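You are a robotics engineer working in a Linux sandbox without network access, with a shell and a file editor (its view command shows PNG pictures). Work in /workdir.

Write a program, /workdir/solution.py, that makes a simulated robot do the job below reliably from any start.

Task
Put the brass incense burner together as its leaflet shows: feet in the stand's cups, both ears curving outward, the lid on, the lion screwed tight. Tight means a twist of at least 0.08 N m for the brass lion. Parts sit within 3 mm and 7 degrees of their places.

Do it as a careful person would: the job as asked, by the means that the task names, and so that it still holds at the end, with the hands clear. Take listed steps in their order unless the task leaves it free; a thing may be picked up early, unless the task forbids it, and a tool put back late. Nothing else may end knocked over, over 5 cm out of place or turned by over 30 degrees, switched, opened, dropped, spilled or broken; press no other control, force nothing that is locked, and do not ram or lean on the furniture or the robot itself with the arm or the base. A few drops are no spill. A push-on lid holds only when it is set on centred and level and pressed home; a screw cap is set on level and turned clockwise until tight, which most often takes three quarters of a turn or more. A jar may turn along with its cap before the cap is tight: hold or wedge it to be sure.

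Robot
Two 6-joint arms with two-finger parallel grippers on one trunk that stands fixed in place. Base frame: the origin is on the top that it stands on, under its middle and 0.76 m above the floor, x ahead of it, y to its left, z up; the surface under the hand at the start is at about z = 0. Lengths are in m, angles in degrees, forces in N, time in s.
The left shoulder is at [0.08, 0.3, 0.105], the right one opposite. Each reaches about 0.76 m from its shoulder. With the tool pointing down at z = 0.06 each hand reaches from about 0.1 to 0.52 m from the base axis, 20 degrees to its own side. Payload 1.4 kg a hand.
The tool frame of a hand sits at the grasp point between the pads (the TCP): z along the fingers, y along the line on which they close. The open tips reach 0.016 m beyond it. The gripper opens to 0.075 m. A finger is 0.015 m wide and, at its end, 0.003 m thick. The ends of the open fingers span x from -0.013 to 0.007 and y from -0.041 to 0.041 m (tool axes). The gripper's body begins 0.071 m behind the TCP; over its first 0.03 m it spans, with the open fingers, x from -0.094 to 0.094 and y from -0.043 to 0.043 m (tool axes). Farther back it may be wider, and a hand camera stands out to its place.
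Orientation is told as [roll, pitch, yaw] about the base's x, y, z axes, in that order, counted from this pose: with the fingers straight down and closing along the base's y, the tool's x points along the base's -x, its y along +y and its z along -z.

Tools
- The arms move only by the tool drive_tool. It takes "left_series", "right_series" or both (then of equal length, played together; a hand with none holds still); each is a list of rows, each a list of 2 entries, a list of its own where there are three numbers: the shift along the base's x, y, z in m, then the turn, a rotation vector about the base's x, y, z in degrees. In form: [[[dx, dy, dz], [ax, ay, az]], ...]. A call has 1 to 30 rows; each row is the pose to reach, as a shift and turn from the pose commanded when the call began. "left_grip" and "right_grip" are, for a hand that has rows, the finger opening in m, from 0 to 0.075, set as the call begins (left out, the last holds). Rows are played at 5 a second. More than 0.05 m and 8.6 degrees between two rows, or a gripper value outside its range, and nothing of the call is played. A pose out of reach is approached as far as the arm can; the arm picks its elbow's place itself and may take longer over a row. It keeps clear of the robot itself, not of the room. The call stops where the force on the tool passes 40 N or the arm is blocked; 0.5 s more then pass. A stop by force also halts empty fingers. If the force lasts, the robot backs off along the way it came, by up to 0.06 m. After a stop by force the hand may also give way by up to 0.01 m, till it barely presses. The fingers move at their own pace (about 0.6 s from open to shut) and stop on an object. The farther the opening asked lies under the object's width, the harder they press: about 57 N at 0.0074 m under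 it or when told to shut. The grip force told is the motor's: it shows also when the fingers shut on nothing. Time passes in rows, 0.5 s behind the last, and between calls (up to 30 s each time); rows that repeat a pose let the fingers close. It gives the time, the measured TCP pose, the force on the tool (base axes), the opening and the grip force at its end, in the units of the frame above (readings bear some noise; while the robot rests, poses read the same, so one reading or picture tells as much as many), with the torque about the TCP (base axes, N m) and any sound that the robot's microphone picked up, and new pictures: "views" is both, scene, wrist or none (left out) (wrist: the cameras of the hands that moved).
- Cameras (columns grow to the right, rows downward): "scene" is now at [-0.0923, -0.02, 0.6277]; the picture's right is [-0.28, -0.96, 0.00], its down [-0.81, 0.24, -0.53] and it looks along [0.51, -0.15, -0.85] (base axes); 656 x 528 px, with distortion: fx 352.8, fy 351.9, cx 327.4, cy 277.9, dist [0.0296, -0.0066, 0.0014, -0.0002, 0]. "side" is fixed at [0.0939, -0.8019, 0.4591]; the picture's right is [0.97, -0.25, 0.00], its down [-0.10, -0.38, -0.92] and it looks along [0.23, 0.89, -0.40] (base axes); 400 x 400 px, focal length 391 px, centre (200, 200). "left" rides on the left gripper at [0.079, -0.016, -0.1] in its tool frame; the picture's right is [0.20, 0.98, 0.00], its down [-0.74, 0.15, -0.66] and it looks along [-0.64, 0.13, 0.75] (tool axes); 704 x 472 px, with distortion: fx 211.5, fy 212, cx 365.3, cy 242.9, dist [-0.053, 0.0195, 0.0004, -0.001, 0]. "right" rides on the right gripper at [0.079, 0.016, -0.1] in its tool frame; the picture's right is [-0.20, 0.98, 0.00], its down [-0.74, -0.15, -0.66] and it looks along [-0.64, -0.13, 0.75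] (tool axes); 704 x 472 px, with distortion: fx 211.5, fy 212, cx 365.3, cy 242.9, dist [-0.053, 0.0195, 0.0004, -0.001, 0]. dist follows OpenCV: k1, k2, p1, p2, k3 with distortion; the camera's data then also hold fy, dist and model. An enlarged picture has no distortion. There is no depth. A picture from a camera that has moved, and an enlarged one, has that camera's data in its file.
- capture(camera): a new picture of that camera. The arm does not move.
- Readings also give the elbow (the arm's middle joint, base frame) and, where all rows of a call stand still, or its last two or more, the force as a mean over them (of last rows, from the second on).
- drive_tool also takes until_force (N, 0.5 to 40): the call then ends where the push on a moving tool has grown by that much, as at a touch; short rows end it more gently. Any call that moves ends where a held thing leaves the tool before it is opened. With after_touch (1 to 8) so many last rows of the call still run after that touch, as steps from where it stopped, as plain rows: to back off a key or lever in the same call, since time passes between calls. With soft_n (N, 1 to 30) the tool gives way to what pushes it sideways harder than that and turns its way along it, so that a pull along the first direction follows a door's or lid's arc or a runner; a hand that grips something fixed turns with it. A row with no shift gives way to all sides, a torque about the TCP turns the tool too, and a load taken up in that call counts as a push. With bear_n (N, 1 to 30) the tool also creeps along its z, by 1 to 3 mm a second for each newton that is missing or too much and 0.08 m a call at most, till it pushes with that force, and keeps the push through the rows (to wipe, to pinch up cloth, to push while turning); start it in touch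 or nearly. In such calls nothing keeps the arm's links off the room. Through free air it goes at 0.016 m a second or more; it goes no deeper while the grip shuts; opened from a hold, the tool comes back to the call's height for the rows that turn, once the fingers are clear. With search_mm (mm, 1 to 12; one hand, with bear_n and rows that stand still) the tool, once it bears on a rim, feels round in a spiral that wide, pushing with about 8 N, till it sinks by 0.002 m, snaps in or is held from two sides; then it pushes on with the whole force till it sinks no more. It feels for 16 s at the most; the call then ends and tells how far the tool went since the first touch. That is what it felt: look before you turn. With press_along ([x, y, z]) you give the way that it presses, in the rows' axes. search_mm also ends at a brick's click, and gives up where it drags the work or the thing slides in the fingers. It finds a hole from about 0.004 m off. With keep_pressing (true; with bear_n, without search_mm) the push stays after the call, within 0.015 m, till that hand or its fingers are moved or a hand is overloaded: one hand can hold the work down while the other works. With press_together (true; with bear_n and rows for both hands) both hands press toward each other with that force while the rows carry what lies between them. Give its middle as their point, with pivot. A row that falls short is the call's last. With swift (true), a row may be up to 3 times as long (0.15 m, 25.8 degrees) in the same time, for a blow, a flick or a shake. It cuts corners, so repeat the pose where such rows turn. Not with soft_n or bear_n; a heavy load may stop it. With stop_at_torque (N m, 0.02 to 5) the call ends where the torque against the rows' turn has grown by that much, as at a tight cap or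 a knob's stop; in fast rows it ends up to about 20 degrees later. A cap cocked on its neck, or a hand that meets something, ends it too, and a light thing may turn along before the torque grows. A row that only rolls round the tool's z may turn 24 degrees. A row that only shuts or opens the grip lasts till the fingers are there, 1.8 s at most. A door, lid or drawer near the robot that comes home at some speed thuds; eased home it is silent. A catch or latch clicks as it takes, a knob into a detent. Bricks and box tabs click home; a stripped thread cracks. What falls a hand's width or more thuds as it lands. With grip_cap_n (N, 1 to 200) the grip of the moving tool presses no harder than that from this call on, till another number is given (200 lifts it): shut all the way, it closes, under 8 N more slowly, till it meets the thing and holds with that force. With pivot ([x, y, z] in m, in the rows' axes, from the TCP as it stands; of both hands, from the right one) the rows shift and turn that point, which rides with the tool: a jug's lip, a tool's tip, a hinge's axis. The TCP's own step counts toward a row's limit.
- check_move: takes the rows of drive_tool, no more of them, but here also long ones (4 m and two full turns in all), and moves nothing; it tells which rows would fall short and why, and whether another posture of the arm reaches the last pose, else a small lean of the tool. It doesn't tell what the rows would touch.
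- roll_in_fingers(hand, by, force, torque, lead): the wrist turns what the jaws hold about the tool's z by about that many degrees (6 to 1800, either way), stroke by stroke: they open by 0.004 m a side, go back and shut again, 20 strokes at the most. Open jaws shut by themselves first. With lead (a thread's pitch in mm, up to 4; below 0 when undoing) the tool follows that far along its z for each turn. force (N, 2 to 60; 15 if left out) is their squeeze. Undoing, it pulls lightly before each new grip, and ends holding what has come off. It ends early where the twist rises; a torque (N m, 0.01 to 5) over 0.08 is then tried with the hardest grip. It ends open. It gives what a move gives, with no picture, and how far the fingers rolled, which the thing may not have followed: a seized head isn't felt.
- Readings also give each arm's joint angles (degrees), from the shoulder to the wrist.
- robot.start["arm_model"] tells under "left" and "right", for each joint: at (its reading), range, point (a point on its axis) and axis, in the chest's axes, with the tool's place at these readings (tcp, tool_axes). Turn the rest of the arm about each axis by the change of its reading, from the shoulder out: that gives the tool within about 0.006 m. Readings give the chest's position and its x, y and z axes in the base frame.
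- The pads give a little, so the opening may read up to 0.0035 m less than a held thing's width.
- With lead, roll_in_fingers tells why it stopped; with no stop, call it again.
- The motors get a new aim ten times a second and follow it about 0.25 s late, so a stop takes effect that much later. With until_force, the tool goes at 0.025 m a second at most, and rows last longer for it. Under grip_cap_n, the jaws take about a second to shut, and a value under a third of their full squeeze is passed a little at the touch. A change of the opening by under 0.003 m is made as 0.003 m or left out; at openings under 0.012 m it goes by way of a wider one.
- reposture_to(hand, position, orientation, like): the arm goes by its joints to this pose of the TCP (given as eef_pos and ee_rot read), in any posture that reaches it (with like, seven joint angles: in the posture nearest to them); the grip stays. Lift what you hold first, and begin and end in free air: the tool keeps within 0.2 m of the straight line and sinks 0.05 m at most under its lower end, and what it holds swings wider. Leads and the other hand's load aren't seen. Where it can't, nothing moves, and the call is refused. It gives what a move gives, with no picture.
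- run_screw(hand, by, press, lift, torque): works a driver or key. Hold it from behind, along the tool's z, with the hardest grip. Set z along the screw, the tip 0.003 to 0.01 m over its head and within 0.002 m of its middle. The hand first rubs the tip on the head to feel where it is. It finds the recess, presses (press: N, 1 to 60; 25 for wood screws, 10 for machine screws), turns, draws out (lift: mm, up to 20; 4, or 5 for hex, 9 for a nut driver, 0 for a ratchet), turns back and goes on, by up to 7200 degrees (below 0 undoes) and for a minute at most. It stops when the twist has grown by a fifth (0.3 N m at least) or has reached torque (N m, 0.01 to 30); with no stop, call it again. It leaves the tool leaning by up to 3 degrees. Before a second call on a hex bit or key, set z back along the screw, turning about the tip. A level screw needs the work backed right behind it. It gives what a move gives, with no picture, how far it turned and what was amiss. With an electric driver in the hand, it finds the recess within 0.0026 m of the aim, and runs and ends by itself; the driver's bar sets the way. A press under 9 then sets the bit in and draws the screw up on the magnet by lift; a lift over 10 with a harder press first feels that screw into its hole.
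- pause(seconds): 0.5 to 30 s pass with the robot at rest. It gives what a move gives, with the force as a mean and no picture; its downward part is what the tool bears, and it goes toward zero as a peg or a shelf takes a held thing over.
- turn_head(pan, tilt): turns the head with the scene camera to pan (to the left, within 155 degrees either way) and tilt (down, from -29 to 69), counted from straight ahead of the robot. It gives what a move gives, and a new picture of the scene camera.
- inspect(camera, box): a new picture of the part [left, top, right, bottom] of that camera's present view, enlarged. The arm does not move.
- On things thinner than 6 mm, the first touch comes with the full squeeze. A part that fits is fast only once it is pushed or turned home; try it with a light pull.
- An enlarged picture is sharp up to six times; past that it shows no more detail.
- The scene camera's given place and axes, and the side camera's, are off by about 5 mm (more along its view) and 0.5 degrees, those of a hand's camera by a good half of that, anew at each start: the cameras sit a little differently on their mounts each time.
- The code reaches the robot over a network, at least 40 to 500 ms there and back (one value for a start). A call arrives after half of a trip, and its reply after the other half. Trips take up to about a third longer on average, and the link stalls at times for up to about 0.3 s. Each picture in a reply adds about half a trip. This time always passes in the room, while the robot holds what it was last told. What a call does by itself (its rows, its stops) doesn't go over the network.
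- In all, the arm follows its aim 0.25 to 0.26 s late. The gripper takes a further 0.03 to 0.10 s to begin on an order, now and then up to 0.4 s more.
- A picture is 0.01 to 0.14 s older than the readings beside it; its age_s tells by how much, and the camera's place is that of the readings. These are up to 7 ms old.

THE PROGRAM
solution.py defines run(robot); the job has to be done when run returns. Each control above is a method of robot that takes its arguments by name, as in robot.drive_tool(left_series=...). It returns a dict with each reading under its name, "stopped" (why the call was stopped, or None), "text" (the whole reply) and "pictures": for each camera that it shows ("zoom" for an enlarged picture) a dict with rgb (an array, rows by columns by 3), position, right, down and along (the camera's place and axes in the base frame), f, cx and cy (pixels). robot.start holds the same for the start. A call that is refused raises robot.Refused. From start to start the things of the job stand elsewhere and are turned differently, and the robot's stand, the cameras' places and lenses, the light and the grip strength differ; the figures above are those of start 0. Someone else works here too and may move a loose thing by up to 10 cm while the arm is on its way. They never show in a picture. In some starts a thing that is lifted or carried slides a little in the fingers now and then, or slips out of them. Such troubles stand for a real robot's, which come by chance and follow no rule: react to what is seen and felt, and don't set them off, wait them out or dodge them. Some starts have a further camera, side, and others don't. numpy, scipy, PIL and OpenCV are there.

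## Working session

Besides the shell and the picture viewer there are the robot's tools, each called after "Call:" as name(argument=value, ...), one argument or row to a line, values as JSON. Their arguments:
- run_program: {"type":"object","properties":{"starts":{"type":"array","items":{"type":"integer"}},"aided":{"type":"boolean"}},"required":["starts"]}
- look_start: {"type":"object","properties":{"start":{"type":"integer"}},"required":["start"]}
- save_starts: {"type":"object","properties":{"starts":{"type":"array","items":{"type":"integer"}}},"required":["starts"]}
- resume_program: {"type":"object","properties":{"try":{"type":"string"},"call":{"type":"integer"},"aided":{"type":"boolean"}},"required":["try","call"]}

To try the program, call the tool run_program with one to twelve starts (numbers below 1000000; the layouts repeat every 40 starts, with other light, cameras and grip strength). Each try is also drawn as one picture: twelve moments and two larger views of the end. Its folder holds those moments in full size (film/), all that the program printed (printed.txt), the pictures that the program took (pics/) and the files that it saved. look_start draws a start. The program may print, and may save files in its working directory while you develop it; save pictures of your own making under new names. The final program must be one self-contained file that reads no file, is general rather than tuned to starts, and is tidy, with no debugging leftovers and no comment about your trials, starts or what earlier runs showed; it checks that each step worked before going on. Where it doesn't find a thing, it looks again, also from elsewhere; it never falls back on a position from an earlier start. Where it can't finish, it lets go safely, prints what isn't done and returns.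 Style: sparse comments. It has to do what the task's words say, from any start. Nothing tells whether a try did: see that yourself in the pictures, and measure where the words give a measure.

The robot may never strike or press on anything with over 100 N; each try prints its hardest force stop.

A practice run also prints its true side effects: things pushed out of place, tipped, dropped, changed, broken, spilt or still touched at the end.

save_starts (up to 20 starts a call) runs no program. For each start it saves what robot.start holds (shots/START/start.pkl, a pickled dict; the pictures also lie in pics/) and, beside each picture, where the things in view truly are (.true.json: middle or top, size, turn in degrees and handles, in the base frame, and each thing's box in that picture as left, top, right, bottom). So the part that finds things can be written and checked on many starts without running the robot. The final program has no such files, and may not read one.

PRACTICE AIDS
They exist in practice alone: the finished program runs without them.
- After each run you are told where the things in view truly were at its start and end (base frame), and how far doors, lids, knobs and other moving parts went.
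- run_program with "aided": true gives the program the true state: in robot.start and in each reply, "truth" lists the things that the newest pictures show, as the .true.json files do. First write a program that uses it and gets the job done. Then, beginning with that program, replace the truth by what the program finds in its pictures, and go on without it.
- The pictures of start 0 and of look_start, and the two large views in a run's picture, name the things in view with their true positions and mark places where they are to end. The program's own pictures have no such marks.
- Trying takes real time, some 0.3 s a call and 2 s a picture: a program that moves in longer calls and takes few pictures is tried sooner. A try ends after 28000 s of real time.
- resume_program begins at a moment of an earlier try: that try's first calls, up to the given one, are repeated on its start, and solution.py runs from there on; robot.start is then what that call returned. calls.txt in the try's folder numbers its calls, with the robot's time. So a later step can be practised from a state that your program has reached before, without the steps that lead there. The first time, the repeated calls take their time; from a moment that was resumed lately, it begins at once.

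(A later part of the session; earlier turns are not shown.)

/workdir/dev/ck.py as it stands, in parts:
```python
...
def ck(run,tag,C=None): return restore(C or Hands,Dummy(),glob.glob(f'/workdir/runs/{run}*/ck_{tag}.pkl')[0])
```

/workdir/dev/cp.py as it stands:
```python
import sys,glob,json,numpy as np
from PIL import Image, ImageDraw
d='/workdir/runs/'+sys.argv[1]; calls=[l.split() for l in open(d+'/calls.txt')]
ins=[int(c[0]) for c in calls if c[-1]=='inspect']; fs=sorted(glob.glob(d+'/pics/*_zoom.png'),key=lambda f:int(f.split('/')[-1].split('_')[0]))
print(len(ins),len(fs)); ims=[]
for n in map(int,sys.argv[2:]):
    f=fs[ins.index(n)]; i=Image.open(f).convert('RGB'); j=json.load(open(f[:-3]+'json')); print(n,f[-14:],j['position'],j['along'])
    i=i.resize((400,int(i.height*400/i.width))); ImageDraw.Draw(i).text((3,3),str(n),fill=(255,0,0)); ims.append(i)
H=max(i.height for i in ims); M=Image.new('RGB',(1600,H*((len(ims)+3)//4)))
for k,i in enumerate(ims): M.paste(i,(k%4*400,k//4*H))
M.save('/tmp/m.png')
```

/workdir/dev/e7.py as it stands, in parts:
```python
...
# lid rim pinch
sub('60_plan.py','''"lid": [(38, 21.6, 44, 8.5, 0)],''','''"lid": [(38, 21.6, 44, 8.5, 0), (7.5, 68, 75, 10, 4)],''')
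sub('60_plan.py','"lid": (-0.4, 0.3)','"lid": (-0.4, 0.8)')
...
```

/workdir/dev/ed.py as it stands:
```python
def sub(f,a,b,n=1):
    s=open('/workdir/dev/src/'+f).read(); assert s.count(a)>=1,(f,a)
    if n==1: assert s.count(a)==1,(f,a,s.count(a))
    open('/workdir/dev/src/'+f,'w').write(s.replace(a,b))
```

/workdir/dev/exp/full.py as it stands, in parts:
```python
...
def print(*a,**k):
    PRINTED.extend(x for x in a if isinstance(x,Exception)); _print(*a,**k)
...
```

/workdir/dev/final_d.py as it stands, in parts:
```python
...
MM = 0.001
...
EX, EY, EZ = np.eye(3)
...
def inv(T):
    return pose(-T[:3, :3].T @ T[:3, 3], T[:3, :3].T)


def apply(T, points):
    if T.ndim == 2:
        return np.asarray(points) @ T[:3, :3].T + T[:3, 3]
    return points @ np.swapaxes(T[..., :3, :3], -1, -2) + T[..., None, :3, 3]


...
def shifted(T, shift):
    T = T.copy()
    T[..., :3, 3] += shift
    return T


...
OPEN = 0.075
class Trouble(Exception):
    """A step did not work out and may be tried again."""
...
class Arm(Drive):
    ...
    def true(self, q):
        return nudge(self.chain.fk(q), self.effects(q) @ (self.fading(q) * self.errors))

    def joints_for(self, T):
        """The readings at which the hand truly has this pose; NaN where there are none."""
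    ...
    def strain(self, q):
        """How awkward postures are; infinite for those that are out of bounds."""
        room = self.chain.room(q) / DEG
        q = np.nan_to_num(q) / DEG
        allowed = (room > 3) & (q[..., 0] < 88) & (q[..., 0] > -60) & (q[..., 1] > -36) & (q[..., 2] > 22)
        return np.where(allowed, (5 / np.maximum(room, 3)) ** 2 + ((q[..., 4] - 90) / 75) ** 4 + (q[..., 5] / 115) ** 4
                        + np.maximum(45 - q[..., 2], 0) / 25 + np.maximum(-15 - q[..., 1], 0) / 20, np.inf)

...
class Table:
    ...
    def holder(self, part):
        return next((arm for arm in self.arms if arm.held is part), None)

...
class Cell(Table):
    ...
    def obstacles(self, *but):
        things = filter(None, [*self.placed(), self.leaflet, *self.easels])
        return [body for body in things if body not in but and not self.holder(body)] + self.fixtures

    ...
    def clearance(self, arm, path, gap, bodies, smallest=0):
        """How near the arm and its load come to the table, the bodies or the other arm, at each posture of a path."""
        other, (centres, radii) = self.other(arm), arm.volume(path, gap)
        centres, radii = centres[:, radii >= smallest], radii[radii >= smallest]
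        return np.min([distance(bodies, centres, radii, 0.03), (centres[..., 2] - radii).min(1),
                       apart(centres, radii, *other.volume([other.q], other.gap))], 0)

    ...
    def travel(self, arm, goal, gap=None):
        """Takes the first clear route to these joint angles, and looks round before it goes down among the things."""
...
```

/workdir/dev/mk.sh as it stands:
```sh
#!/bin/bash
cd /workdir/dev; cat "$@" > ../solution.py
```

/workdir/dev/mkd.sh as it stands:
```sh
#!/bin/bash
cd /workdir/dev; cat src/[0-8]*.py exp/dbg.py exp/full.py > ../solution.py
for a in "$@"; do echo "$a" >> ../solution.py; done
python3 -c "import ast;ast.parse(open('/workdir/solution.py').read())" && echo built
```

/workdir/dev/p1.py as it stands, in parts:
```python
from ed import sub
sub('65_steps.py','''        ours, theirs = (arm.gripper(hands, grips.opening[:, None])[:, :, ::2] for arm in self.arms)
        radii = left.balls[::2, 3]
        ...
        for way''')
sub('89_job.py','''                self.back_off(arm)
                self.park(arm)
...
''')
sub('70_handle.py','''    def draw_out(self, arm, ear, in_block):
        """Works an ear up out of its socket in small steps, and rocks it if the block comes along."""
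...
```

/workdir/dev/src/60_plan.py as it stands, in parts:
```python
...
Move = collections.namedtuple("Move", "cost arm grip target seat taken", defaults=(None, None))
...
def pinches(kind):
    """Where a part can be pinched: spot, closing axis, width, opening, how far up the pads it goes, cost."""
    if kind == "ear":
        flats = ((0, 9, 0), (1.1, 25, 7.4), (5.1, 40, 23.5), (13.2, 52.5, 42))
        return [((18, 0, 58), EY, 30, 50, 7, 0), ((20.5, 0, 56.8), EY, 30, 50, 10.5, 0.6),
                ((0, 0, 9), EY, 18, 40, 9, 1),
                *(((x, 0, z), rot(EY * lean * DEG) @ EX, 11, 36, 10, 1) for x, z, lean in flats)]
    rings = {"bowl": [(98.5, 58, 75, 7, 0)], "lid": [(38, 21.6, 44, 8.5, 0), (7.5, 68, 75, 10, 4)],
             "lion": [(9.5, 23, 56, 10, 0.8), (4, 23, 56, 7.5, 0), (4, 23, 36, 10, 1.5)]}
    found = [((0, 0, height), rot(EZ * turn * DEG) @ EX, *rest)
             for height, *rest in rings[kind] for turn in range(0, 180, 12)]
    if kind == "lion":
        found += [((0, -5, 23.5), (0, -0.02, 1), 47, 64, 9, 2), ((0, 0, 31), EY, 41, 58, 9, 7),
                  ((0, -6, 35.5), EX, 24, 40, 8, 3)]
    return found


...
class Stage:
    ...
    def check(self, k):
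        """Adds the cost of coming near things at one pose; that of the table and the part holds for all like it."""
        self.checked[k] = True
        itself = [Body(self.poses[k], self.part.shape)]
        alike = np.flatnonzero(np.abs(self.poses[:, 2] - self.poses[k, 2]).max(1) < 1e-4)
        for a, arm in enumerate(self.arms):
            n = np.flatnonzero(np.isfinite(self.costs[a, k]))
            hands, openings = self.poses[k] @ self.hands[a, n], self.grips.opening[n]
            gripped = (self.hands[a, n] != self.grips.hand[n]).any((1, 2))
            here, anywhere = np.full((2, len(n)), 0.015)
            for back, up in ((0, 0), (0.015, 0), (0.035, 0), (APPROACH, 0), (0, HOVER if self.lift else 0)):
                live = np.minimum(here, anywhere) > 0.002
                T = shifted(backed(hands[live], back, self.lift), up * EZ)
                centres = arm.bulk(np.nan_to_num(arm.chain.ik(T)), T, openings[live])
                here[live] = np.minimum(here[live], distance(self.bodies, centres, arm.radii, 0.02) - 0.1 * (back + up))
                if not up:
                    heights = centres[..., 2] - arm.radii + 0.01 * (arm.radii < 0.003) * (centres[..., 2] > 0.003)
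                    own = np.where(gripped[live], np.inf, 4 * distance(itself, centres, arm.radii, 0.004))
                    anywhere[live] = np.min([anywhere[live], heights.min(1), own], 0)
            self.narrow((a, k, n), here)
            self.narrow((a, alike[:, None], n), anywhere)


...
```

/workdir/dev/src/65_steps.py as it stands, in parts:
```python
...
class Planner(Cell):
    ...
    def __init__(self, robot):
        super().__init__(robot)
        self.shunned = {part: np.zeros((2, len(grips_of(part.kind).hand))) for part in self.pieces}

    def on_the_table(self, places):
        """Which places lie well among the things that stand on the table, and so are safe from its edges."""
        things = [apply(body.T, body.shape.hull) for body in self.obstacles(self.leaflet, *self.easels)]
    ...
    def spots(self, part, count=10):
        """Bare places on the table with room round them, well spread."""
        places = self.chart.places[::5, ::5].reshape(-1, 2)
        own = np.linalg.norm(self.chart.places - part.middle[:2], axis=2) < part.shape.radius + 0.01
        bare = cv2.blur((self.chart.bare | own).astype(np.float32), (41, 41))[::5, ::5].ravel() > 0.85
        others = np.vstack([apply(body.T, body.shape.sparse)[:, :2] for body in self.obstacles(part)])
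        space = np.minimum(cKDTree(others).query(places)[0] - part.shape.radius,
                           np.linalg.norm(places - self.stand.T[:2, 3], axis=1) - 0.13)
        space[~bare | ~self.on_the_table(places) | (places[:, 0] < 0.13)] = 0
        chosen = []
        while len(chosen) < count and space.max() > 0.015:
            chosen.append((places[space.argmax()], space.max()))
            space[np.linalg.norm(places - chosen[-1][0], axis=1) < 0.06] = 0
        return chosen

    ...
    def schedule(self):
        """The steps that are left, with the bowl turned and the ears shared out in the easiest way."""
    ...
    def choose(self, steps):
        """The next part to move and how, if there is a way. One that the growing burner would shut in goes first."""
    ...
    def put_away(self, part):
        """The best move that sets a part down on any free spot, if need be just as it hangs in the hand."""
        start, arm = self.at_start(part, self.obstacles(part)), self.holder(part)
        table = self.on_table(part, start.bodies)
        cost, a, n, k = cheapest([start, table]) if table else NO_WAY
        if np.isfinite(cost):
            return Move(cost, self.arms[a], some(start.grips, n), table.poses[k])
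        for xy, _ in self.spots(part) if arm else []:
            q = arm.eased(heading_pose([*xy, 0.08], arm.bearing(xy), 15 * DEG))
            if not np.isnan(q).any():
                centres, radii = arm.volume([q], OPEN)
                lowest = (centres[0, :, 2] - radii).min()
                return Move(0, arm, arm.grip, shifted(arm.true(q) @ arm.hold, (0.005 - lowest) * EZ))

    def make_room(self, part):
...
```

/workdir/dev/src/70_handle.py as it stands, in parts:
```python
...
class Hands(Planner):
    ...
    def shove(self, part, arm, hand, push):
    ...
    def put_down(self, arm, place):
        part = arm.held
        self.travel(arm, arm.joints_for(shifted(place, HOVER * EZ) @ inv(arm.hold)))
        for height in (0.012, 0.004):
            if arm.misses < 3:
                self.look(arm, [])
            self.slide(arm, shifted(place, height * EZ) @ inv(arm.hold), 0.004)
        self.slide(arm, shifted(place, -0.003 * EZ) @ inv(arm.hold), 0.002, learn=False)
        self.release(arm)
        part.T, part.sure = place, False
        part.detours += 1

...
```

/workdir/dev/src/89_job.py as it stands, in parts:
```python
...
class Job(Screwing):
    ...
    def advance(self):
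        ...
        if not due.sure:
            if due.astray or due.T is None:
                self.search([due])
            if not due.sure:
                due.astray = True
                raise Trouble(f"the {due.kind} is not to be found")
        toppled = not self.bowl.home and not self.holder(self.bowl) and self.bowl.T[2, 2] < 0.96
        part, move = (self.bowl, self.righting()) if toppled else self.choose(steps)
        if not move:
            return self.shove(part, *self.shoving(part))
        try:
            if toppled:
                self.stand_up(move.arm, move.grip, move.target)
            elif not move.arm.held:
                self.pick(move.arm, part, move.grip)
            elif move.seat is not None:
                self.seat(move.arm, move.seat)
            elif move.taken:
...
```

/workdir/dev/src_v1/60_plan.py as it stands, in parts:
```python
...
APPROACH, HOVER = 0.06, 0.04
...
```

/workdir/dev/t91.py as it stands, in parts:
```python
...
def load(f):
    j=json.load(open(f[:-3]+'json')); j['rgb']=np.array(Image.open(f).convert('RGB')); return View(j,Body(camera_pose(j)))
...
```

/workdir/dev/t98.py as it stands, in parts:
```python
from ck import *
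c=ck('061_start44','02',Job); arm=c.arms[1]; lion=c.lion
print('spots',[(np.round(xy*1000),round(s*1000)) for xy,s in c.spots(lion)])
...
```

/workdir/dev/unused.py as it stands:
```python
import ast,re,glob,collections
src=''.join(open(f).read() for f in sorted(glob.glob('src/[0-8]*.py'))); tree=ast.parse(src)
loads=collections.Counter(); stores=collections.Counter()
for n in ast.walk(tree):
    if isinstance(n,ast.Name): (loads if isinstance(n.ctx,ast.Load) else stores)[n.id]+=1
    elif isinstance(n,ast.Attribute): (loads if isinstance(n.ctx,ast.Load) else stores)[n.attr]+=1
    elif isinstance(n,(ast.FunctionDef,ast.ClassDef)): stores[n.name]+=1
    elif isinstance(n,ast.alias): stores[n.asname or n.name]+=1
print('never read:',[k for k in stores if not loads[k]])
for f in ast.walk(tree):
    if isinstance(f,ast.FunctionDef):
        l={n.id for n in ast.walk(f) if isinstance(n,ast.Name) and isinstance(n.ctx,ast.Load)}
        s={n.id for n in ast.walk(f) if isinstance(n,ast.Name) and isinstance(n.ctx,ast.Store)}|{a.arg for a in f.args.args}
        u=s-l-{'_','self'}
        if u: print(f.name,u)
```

```bash
cd /workdir/dev; cp -r src src_bak9; cat > /tmp/e.py <<'EOF'
from ed import sub
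sub('60_plan.py','''                    heights = centres[..., 2] - arm.radii + 0.01 * (arm.radii < 0.003) * (centres[..., 2] > 0.003)
''','''                    tips = (arm.radii < 0.003) & (centres[..., 2] > np.where(gripped[live, None], -0.001, 0.003))
                    heights = centres[..., 2] - arm.radii + 0.01 * tips
''')
sub('65_steps.py','''for part in self.pieces}

''','''for part in self.pieces}
        self.failed_spots = []

''')
sub('65_steps.py','''        chosen = []
        while len''','''        for spot in self.failed_spots:
            space[np.linalg.norm(places - spot, axis=1) < 0.04] = 0
        chosen = []
        while len''')
sub('65_steps.py','''                lowest = (centres[0, :, 2] - radii).min()
                return Move(0, arm, arm.grip, shifted(arm.true(q) @ arm.hold, (0.005 - lowest) * EZ))
''','''                hand = shifted(arm.true(q), (0.005 - (centres[0, :, 2] - radii).min()) * EZ)
                path = np.array([arm.joints_for(shifted(hand, up * EZ)) for up in (HOVER, 0)])
                if np.isfinite(arm.strain(path)).all() and self.clearance(arm, path, OPEN, start.bodies).min() > 0:
                    return Move(0, arm, arm.grip, hand @ arm.hold)
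''')
sub('70_handle.py','''        part = arm.held
        self.travel(arm, arm.joints_for(shifted(place, HOVER * EZ) @ inv(arm.hold)))
''','''        part = arm.held
        self.failed_spots.append(apply(place, part.shape.middle)[:2])
        self.travel(arm, arm.joints_for(shifted(place, HOVER * EZ) @ inv(arm.hold)))
''')
sub('70_handle.py','''        part.T, part.sure = place, False
''','''        part.T, part.sure, self.failed_spots = place, False, []
''')
sub('89_job.py','''        if not move:
            return self.shove(''','''        if not move and self.holder(part):
            self.failed_spots = []
            raise Trouble(f"there is no place for the {part.kind}")
        if not move:
            return self.shove(''')
EOF
PYTHONPATH=. python3 /tmp/e.py; awk 'length>120' src/*.py; cat > t99.py <<'EOF'
from ck import *
c=ck('061_start44','02',Job); arm=c.arms[1]; lion=c.lion
def show(m):
    ok=[c.clearance(arm,[arm.joints_for(shifted(m.target,h*EZ)@inv(arm.hold))],arm.gap,c.obstacles(),0.012)[0]/MM for h in (HOVER,-0.003)]
    print('%.1f'%m.cost,m.target[:3,3]/MM,np.array(ok))
t0=time.time(); p,m=c.choose(c.schedule()); show(m); print(time.time()-t0)
for i in range(3):
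    m=c.put_away(lion); show(m); c.failed_spots.append(apply(m.target,lion.shape.middle)[:2])
c.failed_spots=[]; c.on_table=lambda *a:None
for i in range(6):
    m=c.put_away(lion)
    if not m: print(None); break
    show(m); c.failed_spots.append(apply(m.target,lion.shape.middle)[:2])
EOF
python3 t99.py
```

```text
5.2 [124.8  63.   14.4] [30. 30.]
38.47942280769348
2.5 [134.6  63.1  14.4] [30. 30.]
2.5 [134.6 143.1  14.4] [25.8 26.8]
2.5 [183.6 179.2  14.4] [30. 30.]
0.0 [211.6 215.   18.1] [30. 30.]
0.0 [221.9 246.   23.2] [30. 30.]
0.0 [130.8 124.4  17. ] [13.1 12.9]
0.0 [131.   44.4  17. ] [22.  21.7]
0.0 [171.1 174.4  17. ] [17.4 13.5]
0.0 [201.7 276.4  25.1] [12.2 10.6]
```

View /workdir/runs/060_start263/film.png

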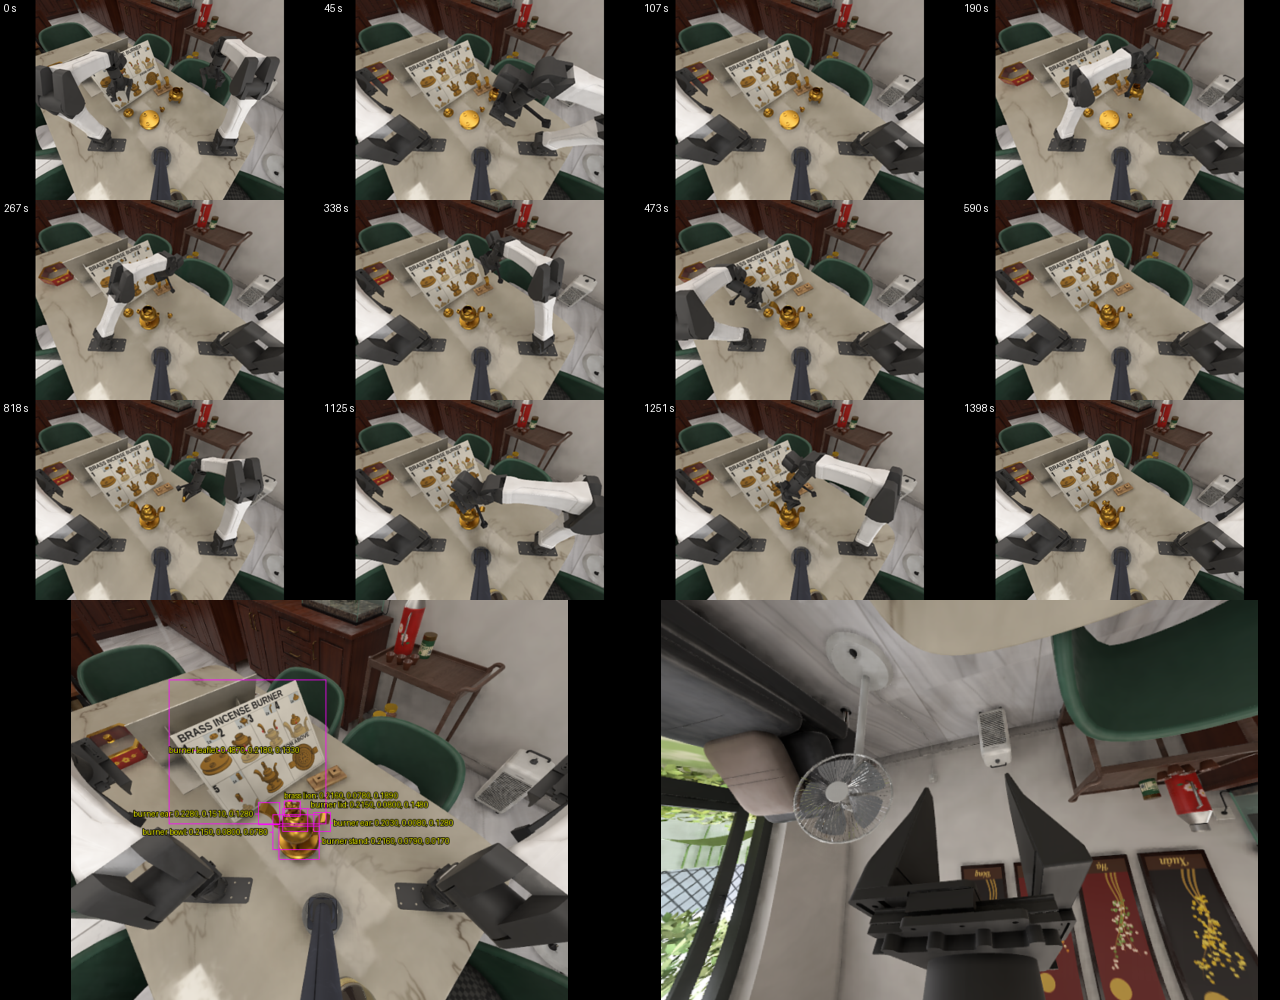

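```bash
cd /workdir/dev; python3 - <<'EOF'
import glob,json
d='/workdir/runs/060_start263'; calls=[l.split() for l in open(d+'/calls.txt')]
ins=[c for c in calls if c[-1]=='inspect']; fs=sorted(glob.glob(d+'/pics/*_zoom.json'),key=lambda f:int(f.split('/')[-1].split('_')[0]))
for c,f in zip(ins,fs):
    j=json.load(open(f))
    if 520<float(c[1])<1130 and j['position'][2]<0.5: print(c[0],c[1],[round(x,2) for x in j['position']],round(j['f']),end=' | ')
EOF
```

```text
280 526.3 [0.2, 0.21, 0.2] 382 | 285 533.3 [0.19, 0.23, 0.26] 499 | 295 553.3 [0.29, -0.33, 0.2] 652 | 298 558.0 [0.33, -0.17, 0.13] 1233 | 300 558.4 [0.33, -0.17, 0.13] 384 | 303 561.7 [0.32, -0.16, 0.1] 1106 | 322 599.7 [0.29, -0.33, 0.2] 658 | 325 604.3 [0.33, -0.18, 0.13] 1247 | 327 604.7 [0.33, -0.18, 0.13] 391 | 330 608.2 [0.33, -0.16, 0.1] 1106 | 346 638.9 [0.27, -0.23, 0.27] 606 | 349 642.5 [0.3, -0.07, 0.22] 1258 | 351 643.0 [0.3, -0.07, 0.22] 228 | 354 646.4 [0.29, -0.06, 0.19] 1249 | 371 675.1 [0.27, -0.23, 0.27] 610 | 374 678.7 [0.3, -0.08, 0.22] 1256 | 376 679.2 [0.3, -0.08, 0.22] 227 | 379 682.5 [0.29, -0.06, 0.19] 1261 | 399 718.4 [0.29, -0.33, 0.2] 658 | 402 723.0 [0.33, -0.18, 0.13] 1237 | 404 723.5 [0.33, -0.18, 0.13] 391 | 407 726.9 [0.32, -0.16, 0.09] 1093 | 424 774.4 [0.25, -0.18, 0.25] 365 | 427 777.8 [0.2, -0.05, 0.2] 1251 | 429 778.3 [0.2, -0.05, 0.2] 319 | 432 781.6 [0.19, -0.05, 0.17] 1259 | 437 791.7 [0.19, -0.05, 0.18] 1133 | 439 811.3 [0.19, -0.05, 0.18] 301 | 442 818.1 [0.34, -0.09, 0.17] 1158 | 445 821.4 [0.34, -0.1, 0.15] 1158 | 458 843.0 [0.25, -0.21, 0.18] 1112 | 461 846.7 [0.2, -0.08, 0.09] 1200 | 463 847.1 [0.2, -0.08, 0.09] 466 | 466 850.4 [0.22, -0.08, 0.06] 1068 | 471 860.2 [0.23, -0.09, 0.08] 958 | 473 860.9 [0.23, -0.09, 0.08] 770 | 474 862.8 [0.23, -0.09, 0.08] 966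 | 477 870.8 [0.16, -0.05, 0.26] 362 | 484 880.7 [0.16, -0.05, 0.22] 469 | 490 888.4 [0.16, -0.05, 0.22] 464 | 497 899.0 [0.16, -0.05, 0.21] 494 | 502 906.4 [0.15, -0.08, 0.26] 588 | 510 930.2 [0.18, -0.08, 0.26] 620 | 513 934.6 [0.18, -0.07, 0.23] 562 | 517 941.7 [0.13, -0.02, 0.21] 515 | 520 946.0 [0.09, 0.03, 0.21] 524 | 523 950.2 [0.09, 0.1, 0.21] 518 | 526 957.6 [0.18, -0.05, 0.2] 515 | 536 977.4 [0.08, 0.1, 0.21] 521 | 540 987.7 [0.29, -0.03, 0.21] 520 | 549 1007.9 [0.09, 0.1, 0.21] 518 | 552 1013.2 [0.11, -0.0, 0.2] 521 | 562 1032.0 [0.09, 0.1, 0.21] 526 | 566 1042.6 [0.29, -0.03, 0.2] 523 | 577 1066.5 [0.08, 0.1, 0.21] 524 | 580 1071.7 [0.11, -0.0, 0.21] 527 | 589 1087.9 [0.09, 0.1, 0.21] 526 | 593 1098.4 [0.29, -0.03, 0.2] 526 | 601 1116.5 [0.09, 0.1, 0.21] 521 | 604 1121.8 [0.11, -0.01, 0.21] 529 | 
```

```bash
cd /workdir/dev; python3 cp.py 060_start263 298 303 330 349 354 379 407 427 432 437 461 471 >/dev/null
```

```text
(no output)
```

View /tmp/m.png

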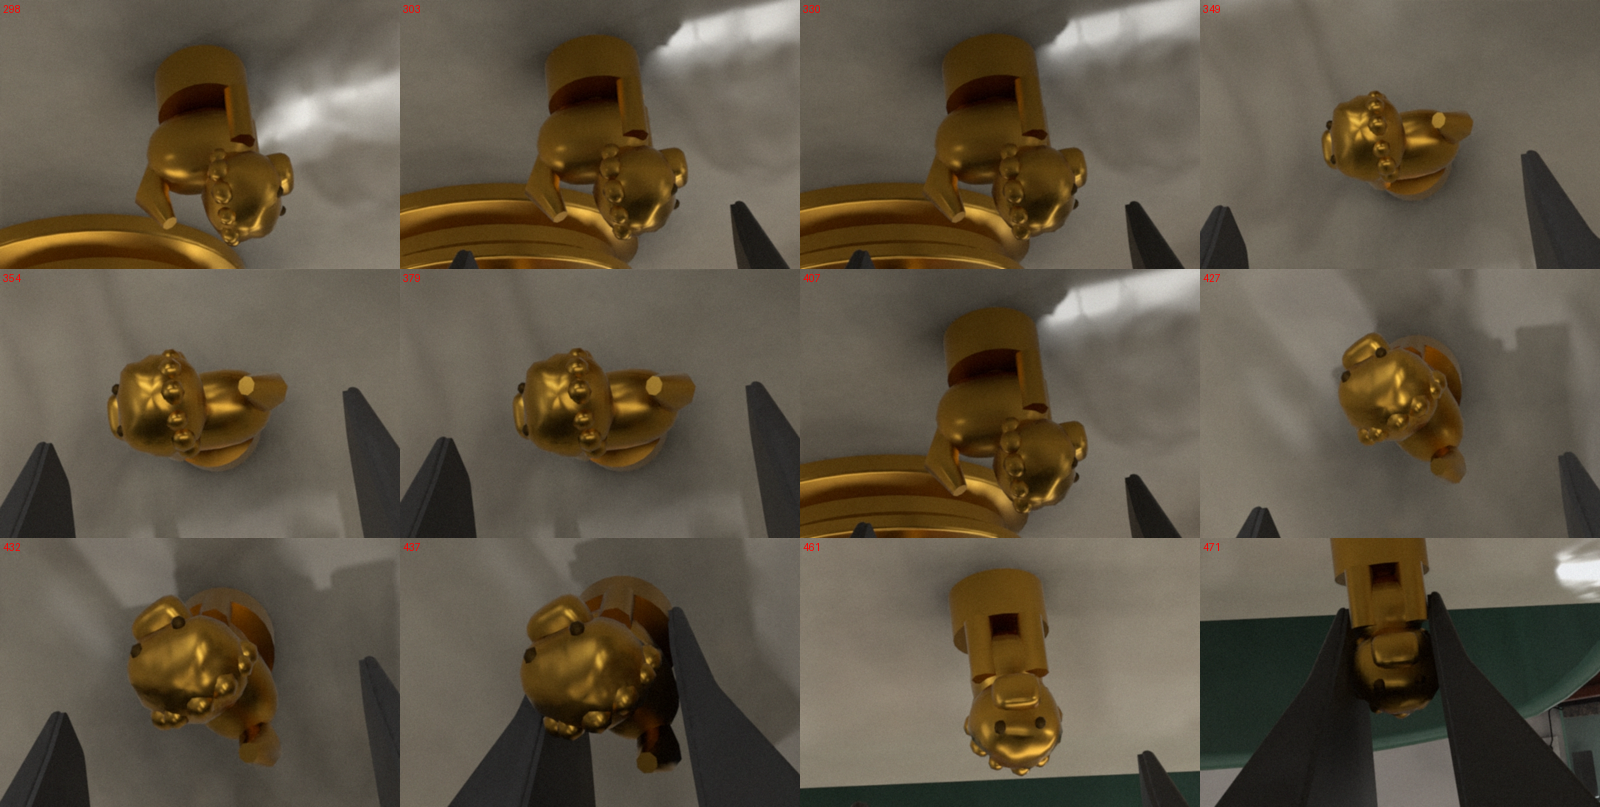

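```bash
cd /workdir/runs; grep -h "grasp lion" */log.txt | awk '{print $7, int($5+0.5)}' | sort -n | uniq -c | awk '{printf "%s:%s x%s | ",$2,$3,$1}'; echo; grep -B1 "fingers missed" 0[3-6]*/log.txt | grep -v '^--' | cut -c1-110 | tail -50; grep -c "MOVE lion [0-9.]* . w41" */log.txt | grep -v ':0'; grep -c "missed" 05[3-7]*/printed.txt 060*/printed.txt | grep -v ':0'
```

```text
23.0:22 x169 | 23.0:23 x23 | 23.0:24 x5 | 23.0:25 x3 | 23.0:26 x1 | 24.0:22 x5 | 24.0:23 x2 | 
034_start5/log.txt- 586    shut left 0.0 2.1
034_start5/log.txt: 586 TROUBLE the fingers missed the lion @ grasp<g<pick<advance<g
034_start5/log.txt- 655    shut left 0.0 7.0
034_start5/log.txt: 655 TROUBLE the fingers missed the lion @ grasp<g<pick<advance<g
038_start63/log.txt- 460    shut right 35.5 21.9
038_start63/log.txt: 460 TROUBLE the fingers missed the lion @ grasp<g<pick<advance<g
038_start63/log.txt:1
060_start263/printed.txt:5
```

```bash
cd /workdir/runs; grep -B8 -A3 "fingers missed" 038_start63/log.txt | cut -c1-170; grep -h "MOVE lion" */log.txt | awk '{print $6}' | sort | uniq -c; grep -h -A12 "MOVE lion [0-9.]* . w47" */log.txt | grep -E "MOVE|shut|grasp|TROUBLE" | head -20; cat ../dev/src/80_screw.py
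```

```text
 429  look 36 l ok x1 lid:0.66/0.79 stand:0.58/0.44 bowl:0.62/0.38 ear:0.92/0.61 ear:0.88/0.84 hand [-0.1 -0.1 -0.  -0.2  0.1  0. ] subj [ 0.   0.2 -0.   0. ] 0.5s
 429   sit lid True [ 0.2  0.4  0.  -0.2 -0.1 -0. ]
 436 overview 0.4s stand [218.4  80.3  17.2] d[  0.  -0. -10.] bowl [217.8  80.2  78.6] d[  0.   0. -10.] lid [218.7  79.7 149.2] d[  0.  -0. -10.] block [480.2  -1.5  13
 436 checkpoint 05 call 227
 436 MOVE lion 9.0 r w41 z32 t28>28 1s
 449  look 37 r ok x1 lion:0.71/0.71 hand [ 3.5  1.1 -1.7  0.  -0.9 -0.3] subj [0.2 0.1 0.1 1.5] 0.2s
 453  look 38 r ok x1 lion:0.68/0.72 hand [ 0.1 -0.5 -0.3 -0.1 -0.2 -0.1] subj [ 0.   0.  -0.   0.1] 0.2s
 460    shut right 35.5 21.9
 460 TROUBLE the fingers missed the lion @ grasp<g<pick<advance<g
 460 withdraw
 481 overview 0.5s stand [218.4  80.3  17.2] d[  0.  -0. -10.] bowl [217.8  80.2  78.6] d[  0.   0. -10.] lid [218.7  79.7 149.2] d[  0.  -0. -10.] block [480.2  -1.5  13
 481 checkpoint 06 call 248
      4 -
    248 w23
      8 w24
      1 w41


# ---------------------------------------------------------------- screwing the lion on

Sweep = collections.namedtuple("Sweep", "arm tilt low high entry")
SWING_GAP = 0.06
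# How far off the lion's length the fingers may shut. Past the first angle they nudge its snout, so only clockwise.
WINDOWS = np.radians([24, 38, 55, 70])
VENT_ANGLE = 30 * DEG
# Squeeze and downward push. Under the firm push the lid turns along only at about twice the twist asked for.
LIGHT, FIRM = (20, 4), (35, 13)


def vent_phase(views, lid, blockers):
    """How the lid is turned, told by its ring of dark vents and so only within their spacing."""
    turn, total = np.arange(0, 360, 2) * DEG, 0
    ring = np.c_[np.cos(turn), np.sin(turn), np.ones_like(turn)]
    points, normals = apply(lid.T, ring * [0.0232, 0.0232, 0.0233]), ring * [0.66, 0.66, 0.75] @ lid.T[:3, :3].T
    for view in views:
        facing = (unit(view.T[:3, 3] - points) * normals).sum(1) > 0.25
        seen = facing & ~view.hidden(points + 1.5 * MM * normals, blockers)
        bright = np.log(cv2.remap(view.smooth(2).max(2), view.project(points)[None].astype(np.float32), None,
                                  cv2.INTER_LINEAR)[0] + 8)
        dark = np.clip(np.minimum(np.roll(bright, 4), np.roll(bright, -4)) - bright, 0, 0.5)
        total += (dark * seen * np.exp(2j * np.pi * (turn + yaw_of(lid.T)) / VENT_ANGLE)).sum()
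    return np.angle(total) / (2 * np.pi) * VENT_ANGLE


class Screwing(Hands):
    """The wrists cannot point straight down at the lion, so a leaning hand swings round it stroke by stroke."""

    def __init__(self, robot):
        super().__init__(robot)
        self.tight, self.heading, self.visited = False, 0, []

    def round_lion(self, heading, tilt):
        """The hand's pose with the lion's base between the fingertips."""
        height = self.lion.seat[2, 3] + 0.007
        return heading_pose(apply(self.lid.T, height * EZ), heading, tilt) @ pose(-np.array([1, 0, 10]) * MM)

    def sweeps(self):
        """The ranges of heading through which a hand can swing round the lion."""
        bodies, found = self.obstacles(self.lion, self.lid), []
        for arm, tilt in itertools.product(self.arms, np.radians([23, 30, 37, 44, 51, 58])):
            headings = arm.bearing(self.lion.middle) + np.radians(np.arange(-96, 97, 3))
            free = []
            for back in (0, APPROACH):
                path = np.array([arm.joints_for(backed(self.round_lion(h, tilt), back)) for h in headings])
                fine = np.isfinite(arm.strain(path))
                if fine.any():
                    fine[fine] = self.clearance(arm, path[fine], SWING_GAP, bodies) > 0.004
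                free.append(fine)
            for run in np.split(np.arange(len(headings)), np.flatnonzero(np.diff(free[0])) + 1):
                entries = headings[run[free[0][run] & free[1][run]]]
                if len(entries):
                    found.append(Sweep(arm, tilt, headings[run[0]], headings[run[-1]], entries[len(entries) // 2]))
        return found

    def stroke_room(self, sweep, window):
        """How long a stroke can be that begins where the fingers pass the lion's snout and tail."""
        off = wrap(sweep.high + np.pi / 2 - yaw_of(self.lion.T), np.pi)
        return sweep.high - sweep.low - (0 if -window <= off <= WINDOWS[0] else (off - WINDOWS[0]) % np.pi)

    def next_sweep(self, sweeps, present):
        for window in WINDOWS:
            rooms = {sweep: room for sweep in sweeps if (room := self.stroke_room(sweep, window)) > 14 * DEG}
            if rooms:
                best = max(rooms, key=lambda s: min(rooms[s], 40 * DEG) + 0.3 * (s.high - s.low))
                return present if present in rooms else best, window
        raise Trouble("no hand can turn the lion")

    def watch_lion(self, arm):
        """Measures the lion on the lid. Returns how it is turned against the vents."""
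        lion = self.lion
        views = self.look(arm, [self.lid, lion, self.bowl, *self.ears], [self.lid, lion])
        self.visited.append(self.heading)
        blockers, results = [*self.placed(), *self.screens()], []
        for turns in ((0, 15, -15), range(30, 345, 15)):
            for turn in turns:
                lion.expect(self.lid.T @ lion.seat @ turned(turn), doubt(0.4, 0.7, 0.5, 30))
                support = fit(views, [lion], [lion], blockers, (3, 2, 1.2, 0.8))
                results.append((support.get((views[0], lion), 0), lion.T))
            lion.support, lion.T = max(results, key=first)
            if lion.support > 0.5:
                break
        if lion.support < 0.3 or not lion.sit():
            raise Trouble("the lion has left its thread")
        return yaw_of(lion.T) - vent_phase(views, self.lid, blockers)

    def swing(self, sweep, end, **options):
        headings = between(self.heading, end, int(abs(end - self.heading) / (4 * DEG)) + 1)
        path = [sweep.arm.joints_for(self.round_lion(heading, sweep.tilt)) for heading in headings]
        if (sweep.arm.chain.room(np.array(path)) < -DEG).any():
            raise Trouble("a pose is out of reach")
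        sweep.arm.follow(path, **options)
        self.heading = end

    def swing_open(self, sweep, end):
        """Swings the open fingers to a heading, and stops to look where they have not been before."""
        for heading in between(self.heading, end, int(abs(end - self.heading) / (40 * DEG)) + 1)[:-1]:
            if min(abs(heading - other) for other in self.visited) > 25 * DEG:
                self.swing(sweep, heading)
                self.watch_lion(sweep.arm)
        self.swing(sweep, end)
        return self.watch_lion(sweep.arm)

    def enter(self, sweep):
        arm, self.heading, self.visited = sweep.arm, sweep.entry, []
        self.travel(arm, arm.joints_for(backed(self.round_lion(sweep.entry, sweep.tilt), APPROACH)), SWING_GAP)
        for way in (0.025, 0):
            self.watch_lion(arm)
            self.slide(arm, backed(self.round_lion(sweep.entry, sweep.tilt), way))
        self.swing_open(sweep, sweep.low)

    def leave(self, sweep):
        self.swing(sweep, sweep.entry)
        self.back_off(sweep.arm)
        self.park(sweep.arm)

    def stroke(self, sweep, angle, squeeze, push):
        """Grips the lion, turns it clockwise while pushing down, and lets go."""
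        arm, start = sweep.arm, self.heading
        arm.settle(arm.joints_for(self.round_lion(start, sweep.tilt)), PAD, 0.8 * MM, 4)
        arm.set_grip(0, grip_cap_n=squeeze)
        if not 0.018 < arm.gap < 0.042:
            raise Trouble("the fingers missed the lion")
        arm.play([arm.q + arm.lead(arm.q, force) for force in between(0, push, 3)])
        self.swing(sweep, start - angle, push=push)
        arm.set_grip(SWING_GAP)
        self.lion.T = nudge(self.lion.T, np.r_[0, 0, 0, -angle * EZ])
        self.lion.seat = self.lion.seat @ turned(-angle / DEG)

    def screw(self):
        """Turns the lion down till, pressed firmly, it twice takes the lid along instead of turning on it."""
        sweeps, sweep, firm, held_fast = self.sweeps(), None, False, 0
        for _ in range(70):
            best, window = self.next_sweep(sweeps, sweep)
            if best is not sweep:
                if sweep:
                    self.leave(sweep)
                self.enter(best)
            sweep, room = best, max(self.stroke_room(best, window), 0)
            before = self.swing_open(sweep, sweep.low + room)
            gap = self.lion.seat[2, 3] - KNOB_TOP * MM
            firm = firm or gap < 0.8 * MM
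            angle = min(room, 47 * DEG) if firm else room
            self.stroke(sweep, angle, *(FIRM if firm else LIGHT))
            dragged = abs(wrap(self.watch_lion(sweep.arm) - before, VENT_ANGLE)) < 4.5 * DEG
            if abs(wrap(angle - 2 * DEG, VENT_ANGLE)) > 9 * DEG and angle > 10 * DEG and window == WINDOWS[0]:
                held_fast = held_fast + 1 if dragged and firm else 0
                firm = firm or dragged
            if held_fast == 2:
                self.tight = gap < 1.5 * MM
                break
        self.leave(sweep)
        if not self.tight:
            raise Trouble("the lion does not run down its thread")
```

```bash
cd /workdir/dev; cat > /tmp/e.py <<'EOF'
from ed import sub
sub('60_plan.py','''        found += [((0, -5, 23.5), (0, -0.02, 1), 47, 64, 9, 2), ((0, 0, 31), EY, 41, 58, 9, 7),
                  ((0, -6, 35.5), EX, 24, 40, 8, 3)]
''','''        found += [((0, -5, 23.5), (0, -0.02, 1), 47, 64, 9, 2), ((0, -6, 35.5), EX, 24, 40, 8, 3)]
''')
EOF
PYTHONPATH=. python3 /tmp/e.py; ./mkd.sh ATTEMPTS=10 "RESUME='/workdir/runs/061_start44/ck_02.pkl'"
```

```text
built
```

Call:
resume_program(
  try="061_start44",
  call=45,
  aided=true,
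)

```text
start 44: the program ran to its end; ended at 1243 s after 508 calls; force stops 0; side effects: none; picture: runs/062_start44/film.png
truly, at the start (base frame, m): burner stand middle [0.332, -0.035, 0.017], turned -45.0 degrees; burner bowl middle [0.392, -0.237, 0.052], turned -21.0 degrees; burner lid middle [0.246, 0.066, 0.025], turned 166.0 degrees; burner ear middle [0.206, -0.061, 0.012], turned -33.0 degrees; burner ear middle [0.565, -0.147, 0.053], turned 38.0 degrees; brass lion middle [0.383, 0.055, 0.01], turned 94.0 degrees; wooden ear block middle [0.532, -0.129, 0.014], turned -52.0 degrees; burner leaflet middle [0.522, 0.112, 0.133], turned -45.0 degrees; sweets box leaflet middle [0.637, 0.326, 0.133], turned 135.0 degrees; dining chair middle [0.526, -0.313, -0.342], turned -132.0 degrees
truly, at the end (base frame, m): burner stand middle [0.332, -0.035, 0.017], turned -45.0 degrees; burner bowl middle [0.332, -0.035, 0.078], turned 74.0 degrees; burner lid middle [0.331, -0.035, 0.148], turned 34.0 degrees; burner ear middle [0.312, -0.105, 0.128], turned -106.0 degrees; burner ear middle [0.352, 0.034, 0.128], turned 74.0 degrees; brass lion middle [0.33, -0.034, 0.189], turned 47.0 degrees; fish sauce bottle cap middle [-0.12, -0.163, 0.264], turned 155.0 degrees; fish sauce bottle middle [-0.12, -0.163, 0.134], turned 155.0 degrees
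```

```bash
cd /workdir/dev; cp final_d.py ../solution.py; for d in ../runs/062_*; do echo == $d; grep -E "TROUBLE|MOVE|CRASH|VET|CLINGS|NOTE|STOPPED|END" $d/log.txt | cut -c1-160; done
```

```text
== ../runs/062_start44
 126 MOVE lion 5.2 r w23 z4 t19>24 DOWN [12.  6.] 5s
 193 MOVE bowl 0.1 r w58 z98 t36>36 2s
 228 MOVE bowl 0.1 r w58 z98 t35>36 0s
 288 MOVE ear 7.9 r w11 z25 t-7>-48 PASS@[30  0 19] 1s
 320 MOVE ear 5.7 r w11 z25 t-7>-48 PASS@[30  0 19] 0s
 369 MOVE ear 0.2 l w30 z57 t-49>52 0s
 443 MOVE ear 0.1 r w30 z57 t34>36 2s
 487   CLINGS False 0.74/0.68@24 0.19/0.25@7 0.20/0.31@19
 492 MOVE ear 0.1 r w30 z57 t34>36 0s
 563 MOVE lid 0.0 r w22 z38 t44>44 1s
 600 MOVE lid 0.0 r w22 z38 t44>44 1s
 650 MOVE lion 2.5 l w23 z4 t5>100 3s
 683 MOVE lion 2.7 l w23 z4 t6>100 2s
1240 END calls 553 []
```

```bash
cd /workdir/dev; cmp final_d.py ../solution.py && echo "solution is final_d"; ./mk.sh src/[0-8]*.py; python3 unused.py; awk 'length>120' ../solution.py; cp ../solution.py final_e.py; diff final_d.py final_e.py; grep -nE "truth|pickle|[^_]open\(|\.save\(" ../solution.py; python3 -c "import ast;ast.parse(open('/workdir/solution.py').read())"; ls ../runs | tail -3
```

```text
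solution is final_d
never read: ['_']
1669,1670c1669
<         found += [((0, -5, 23.5), (0, -0.02, 1), 47, 64, 9, 2), ((0, 0, 31), EY, 41, 58, 9, 7),
<                   ((0, -6, 35.5), EX, 24, 40, 8, 3)]
---
>         found += [((0, -5, 23.5), (0, -0.02, 1), 47, 64, 9, 2), ((0, -6, 35.5), EX, 24, 40, 8, 3)]
1748c1747,1748
<                     heights = centres[..., 2] - arm.radii + 0.01 * (arm.radii < 0.003) * (centres[..., 2] > 0.003)
---
>                     tips = (arm.radii < 0.003) & (centres[..., 2] > np.where(gripped[live, None], -0.001, 0.003))
>                     heights = centres[..., 2] - arm.radii + 0.01 * tips
1793a1794
>         self.failed_spots = []
1811a1813,1814
>         for spot in self.failed_spots:
>             space[np.linalg.norm(places - spot, axis=1) < 0.04] = 0
1997,1998c2000,2003
<                 lowest = (centres[0, :, 2] - radii).min()
<                 return Move(0, arm, arm.grip, shifted(arm.true(q) @ arm.hold, (0.005 - lowest) * EZ))
---
>                 hand = shifted(arm.true(q), (0.005 - (centres[0, :, 2] - radii).min()) * EZ)
>                 path = np.array([arm.joints_for(shifted(hand, up * EZ)) for up in (HOVER, 0)])
>                 if np.isfinite(arm.strain(path)).all() and self.clearance(arm, path, OPEN, start.bodies).min() > 0:
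>                     return Move(0, arm, arm.grip, hand @ arm.hold)
2193a2199
>         self.failed_spots.append(apply(place, part.shape.middle)[:2])
2201c2207
<         part.T, part.sure = place, False
---
>         part.T, part.sure, self.failed_spots = place, False, []
2458a2465,2467
>         if not move and self.holder(part):
>             self.failed_spots = []
>             raise Trouble(f"there is no place for the {part.kind}")
061_start4
061_start44
062_start44
```

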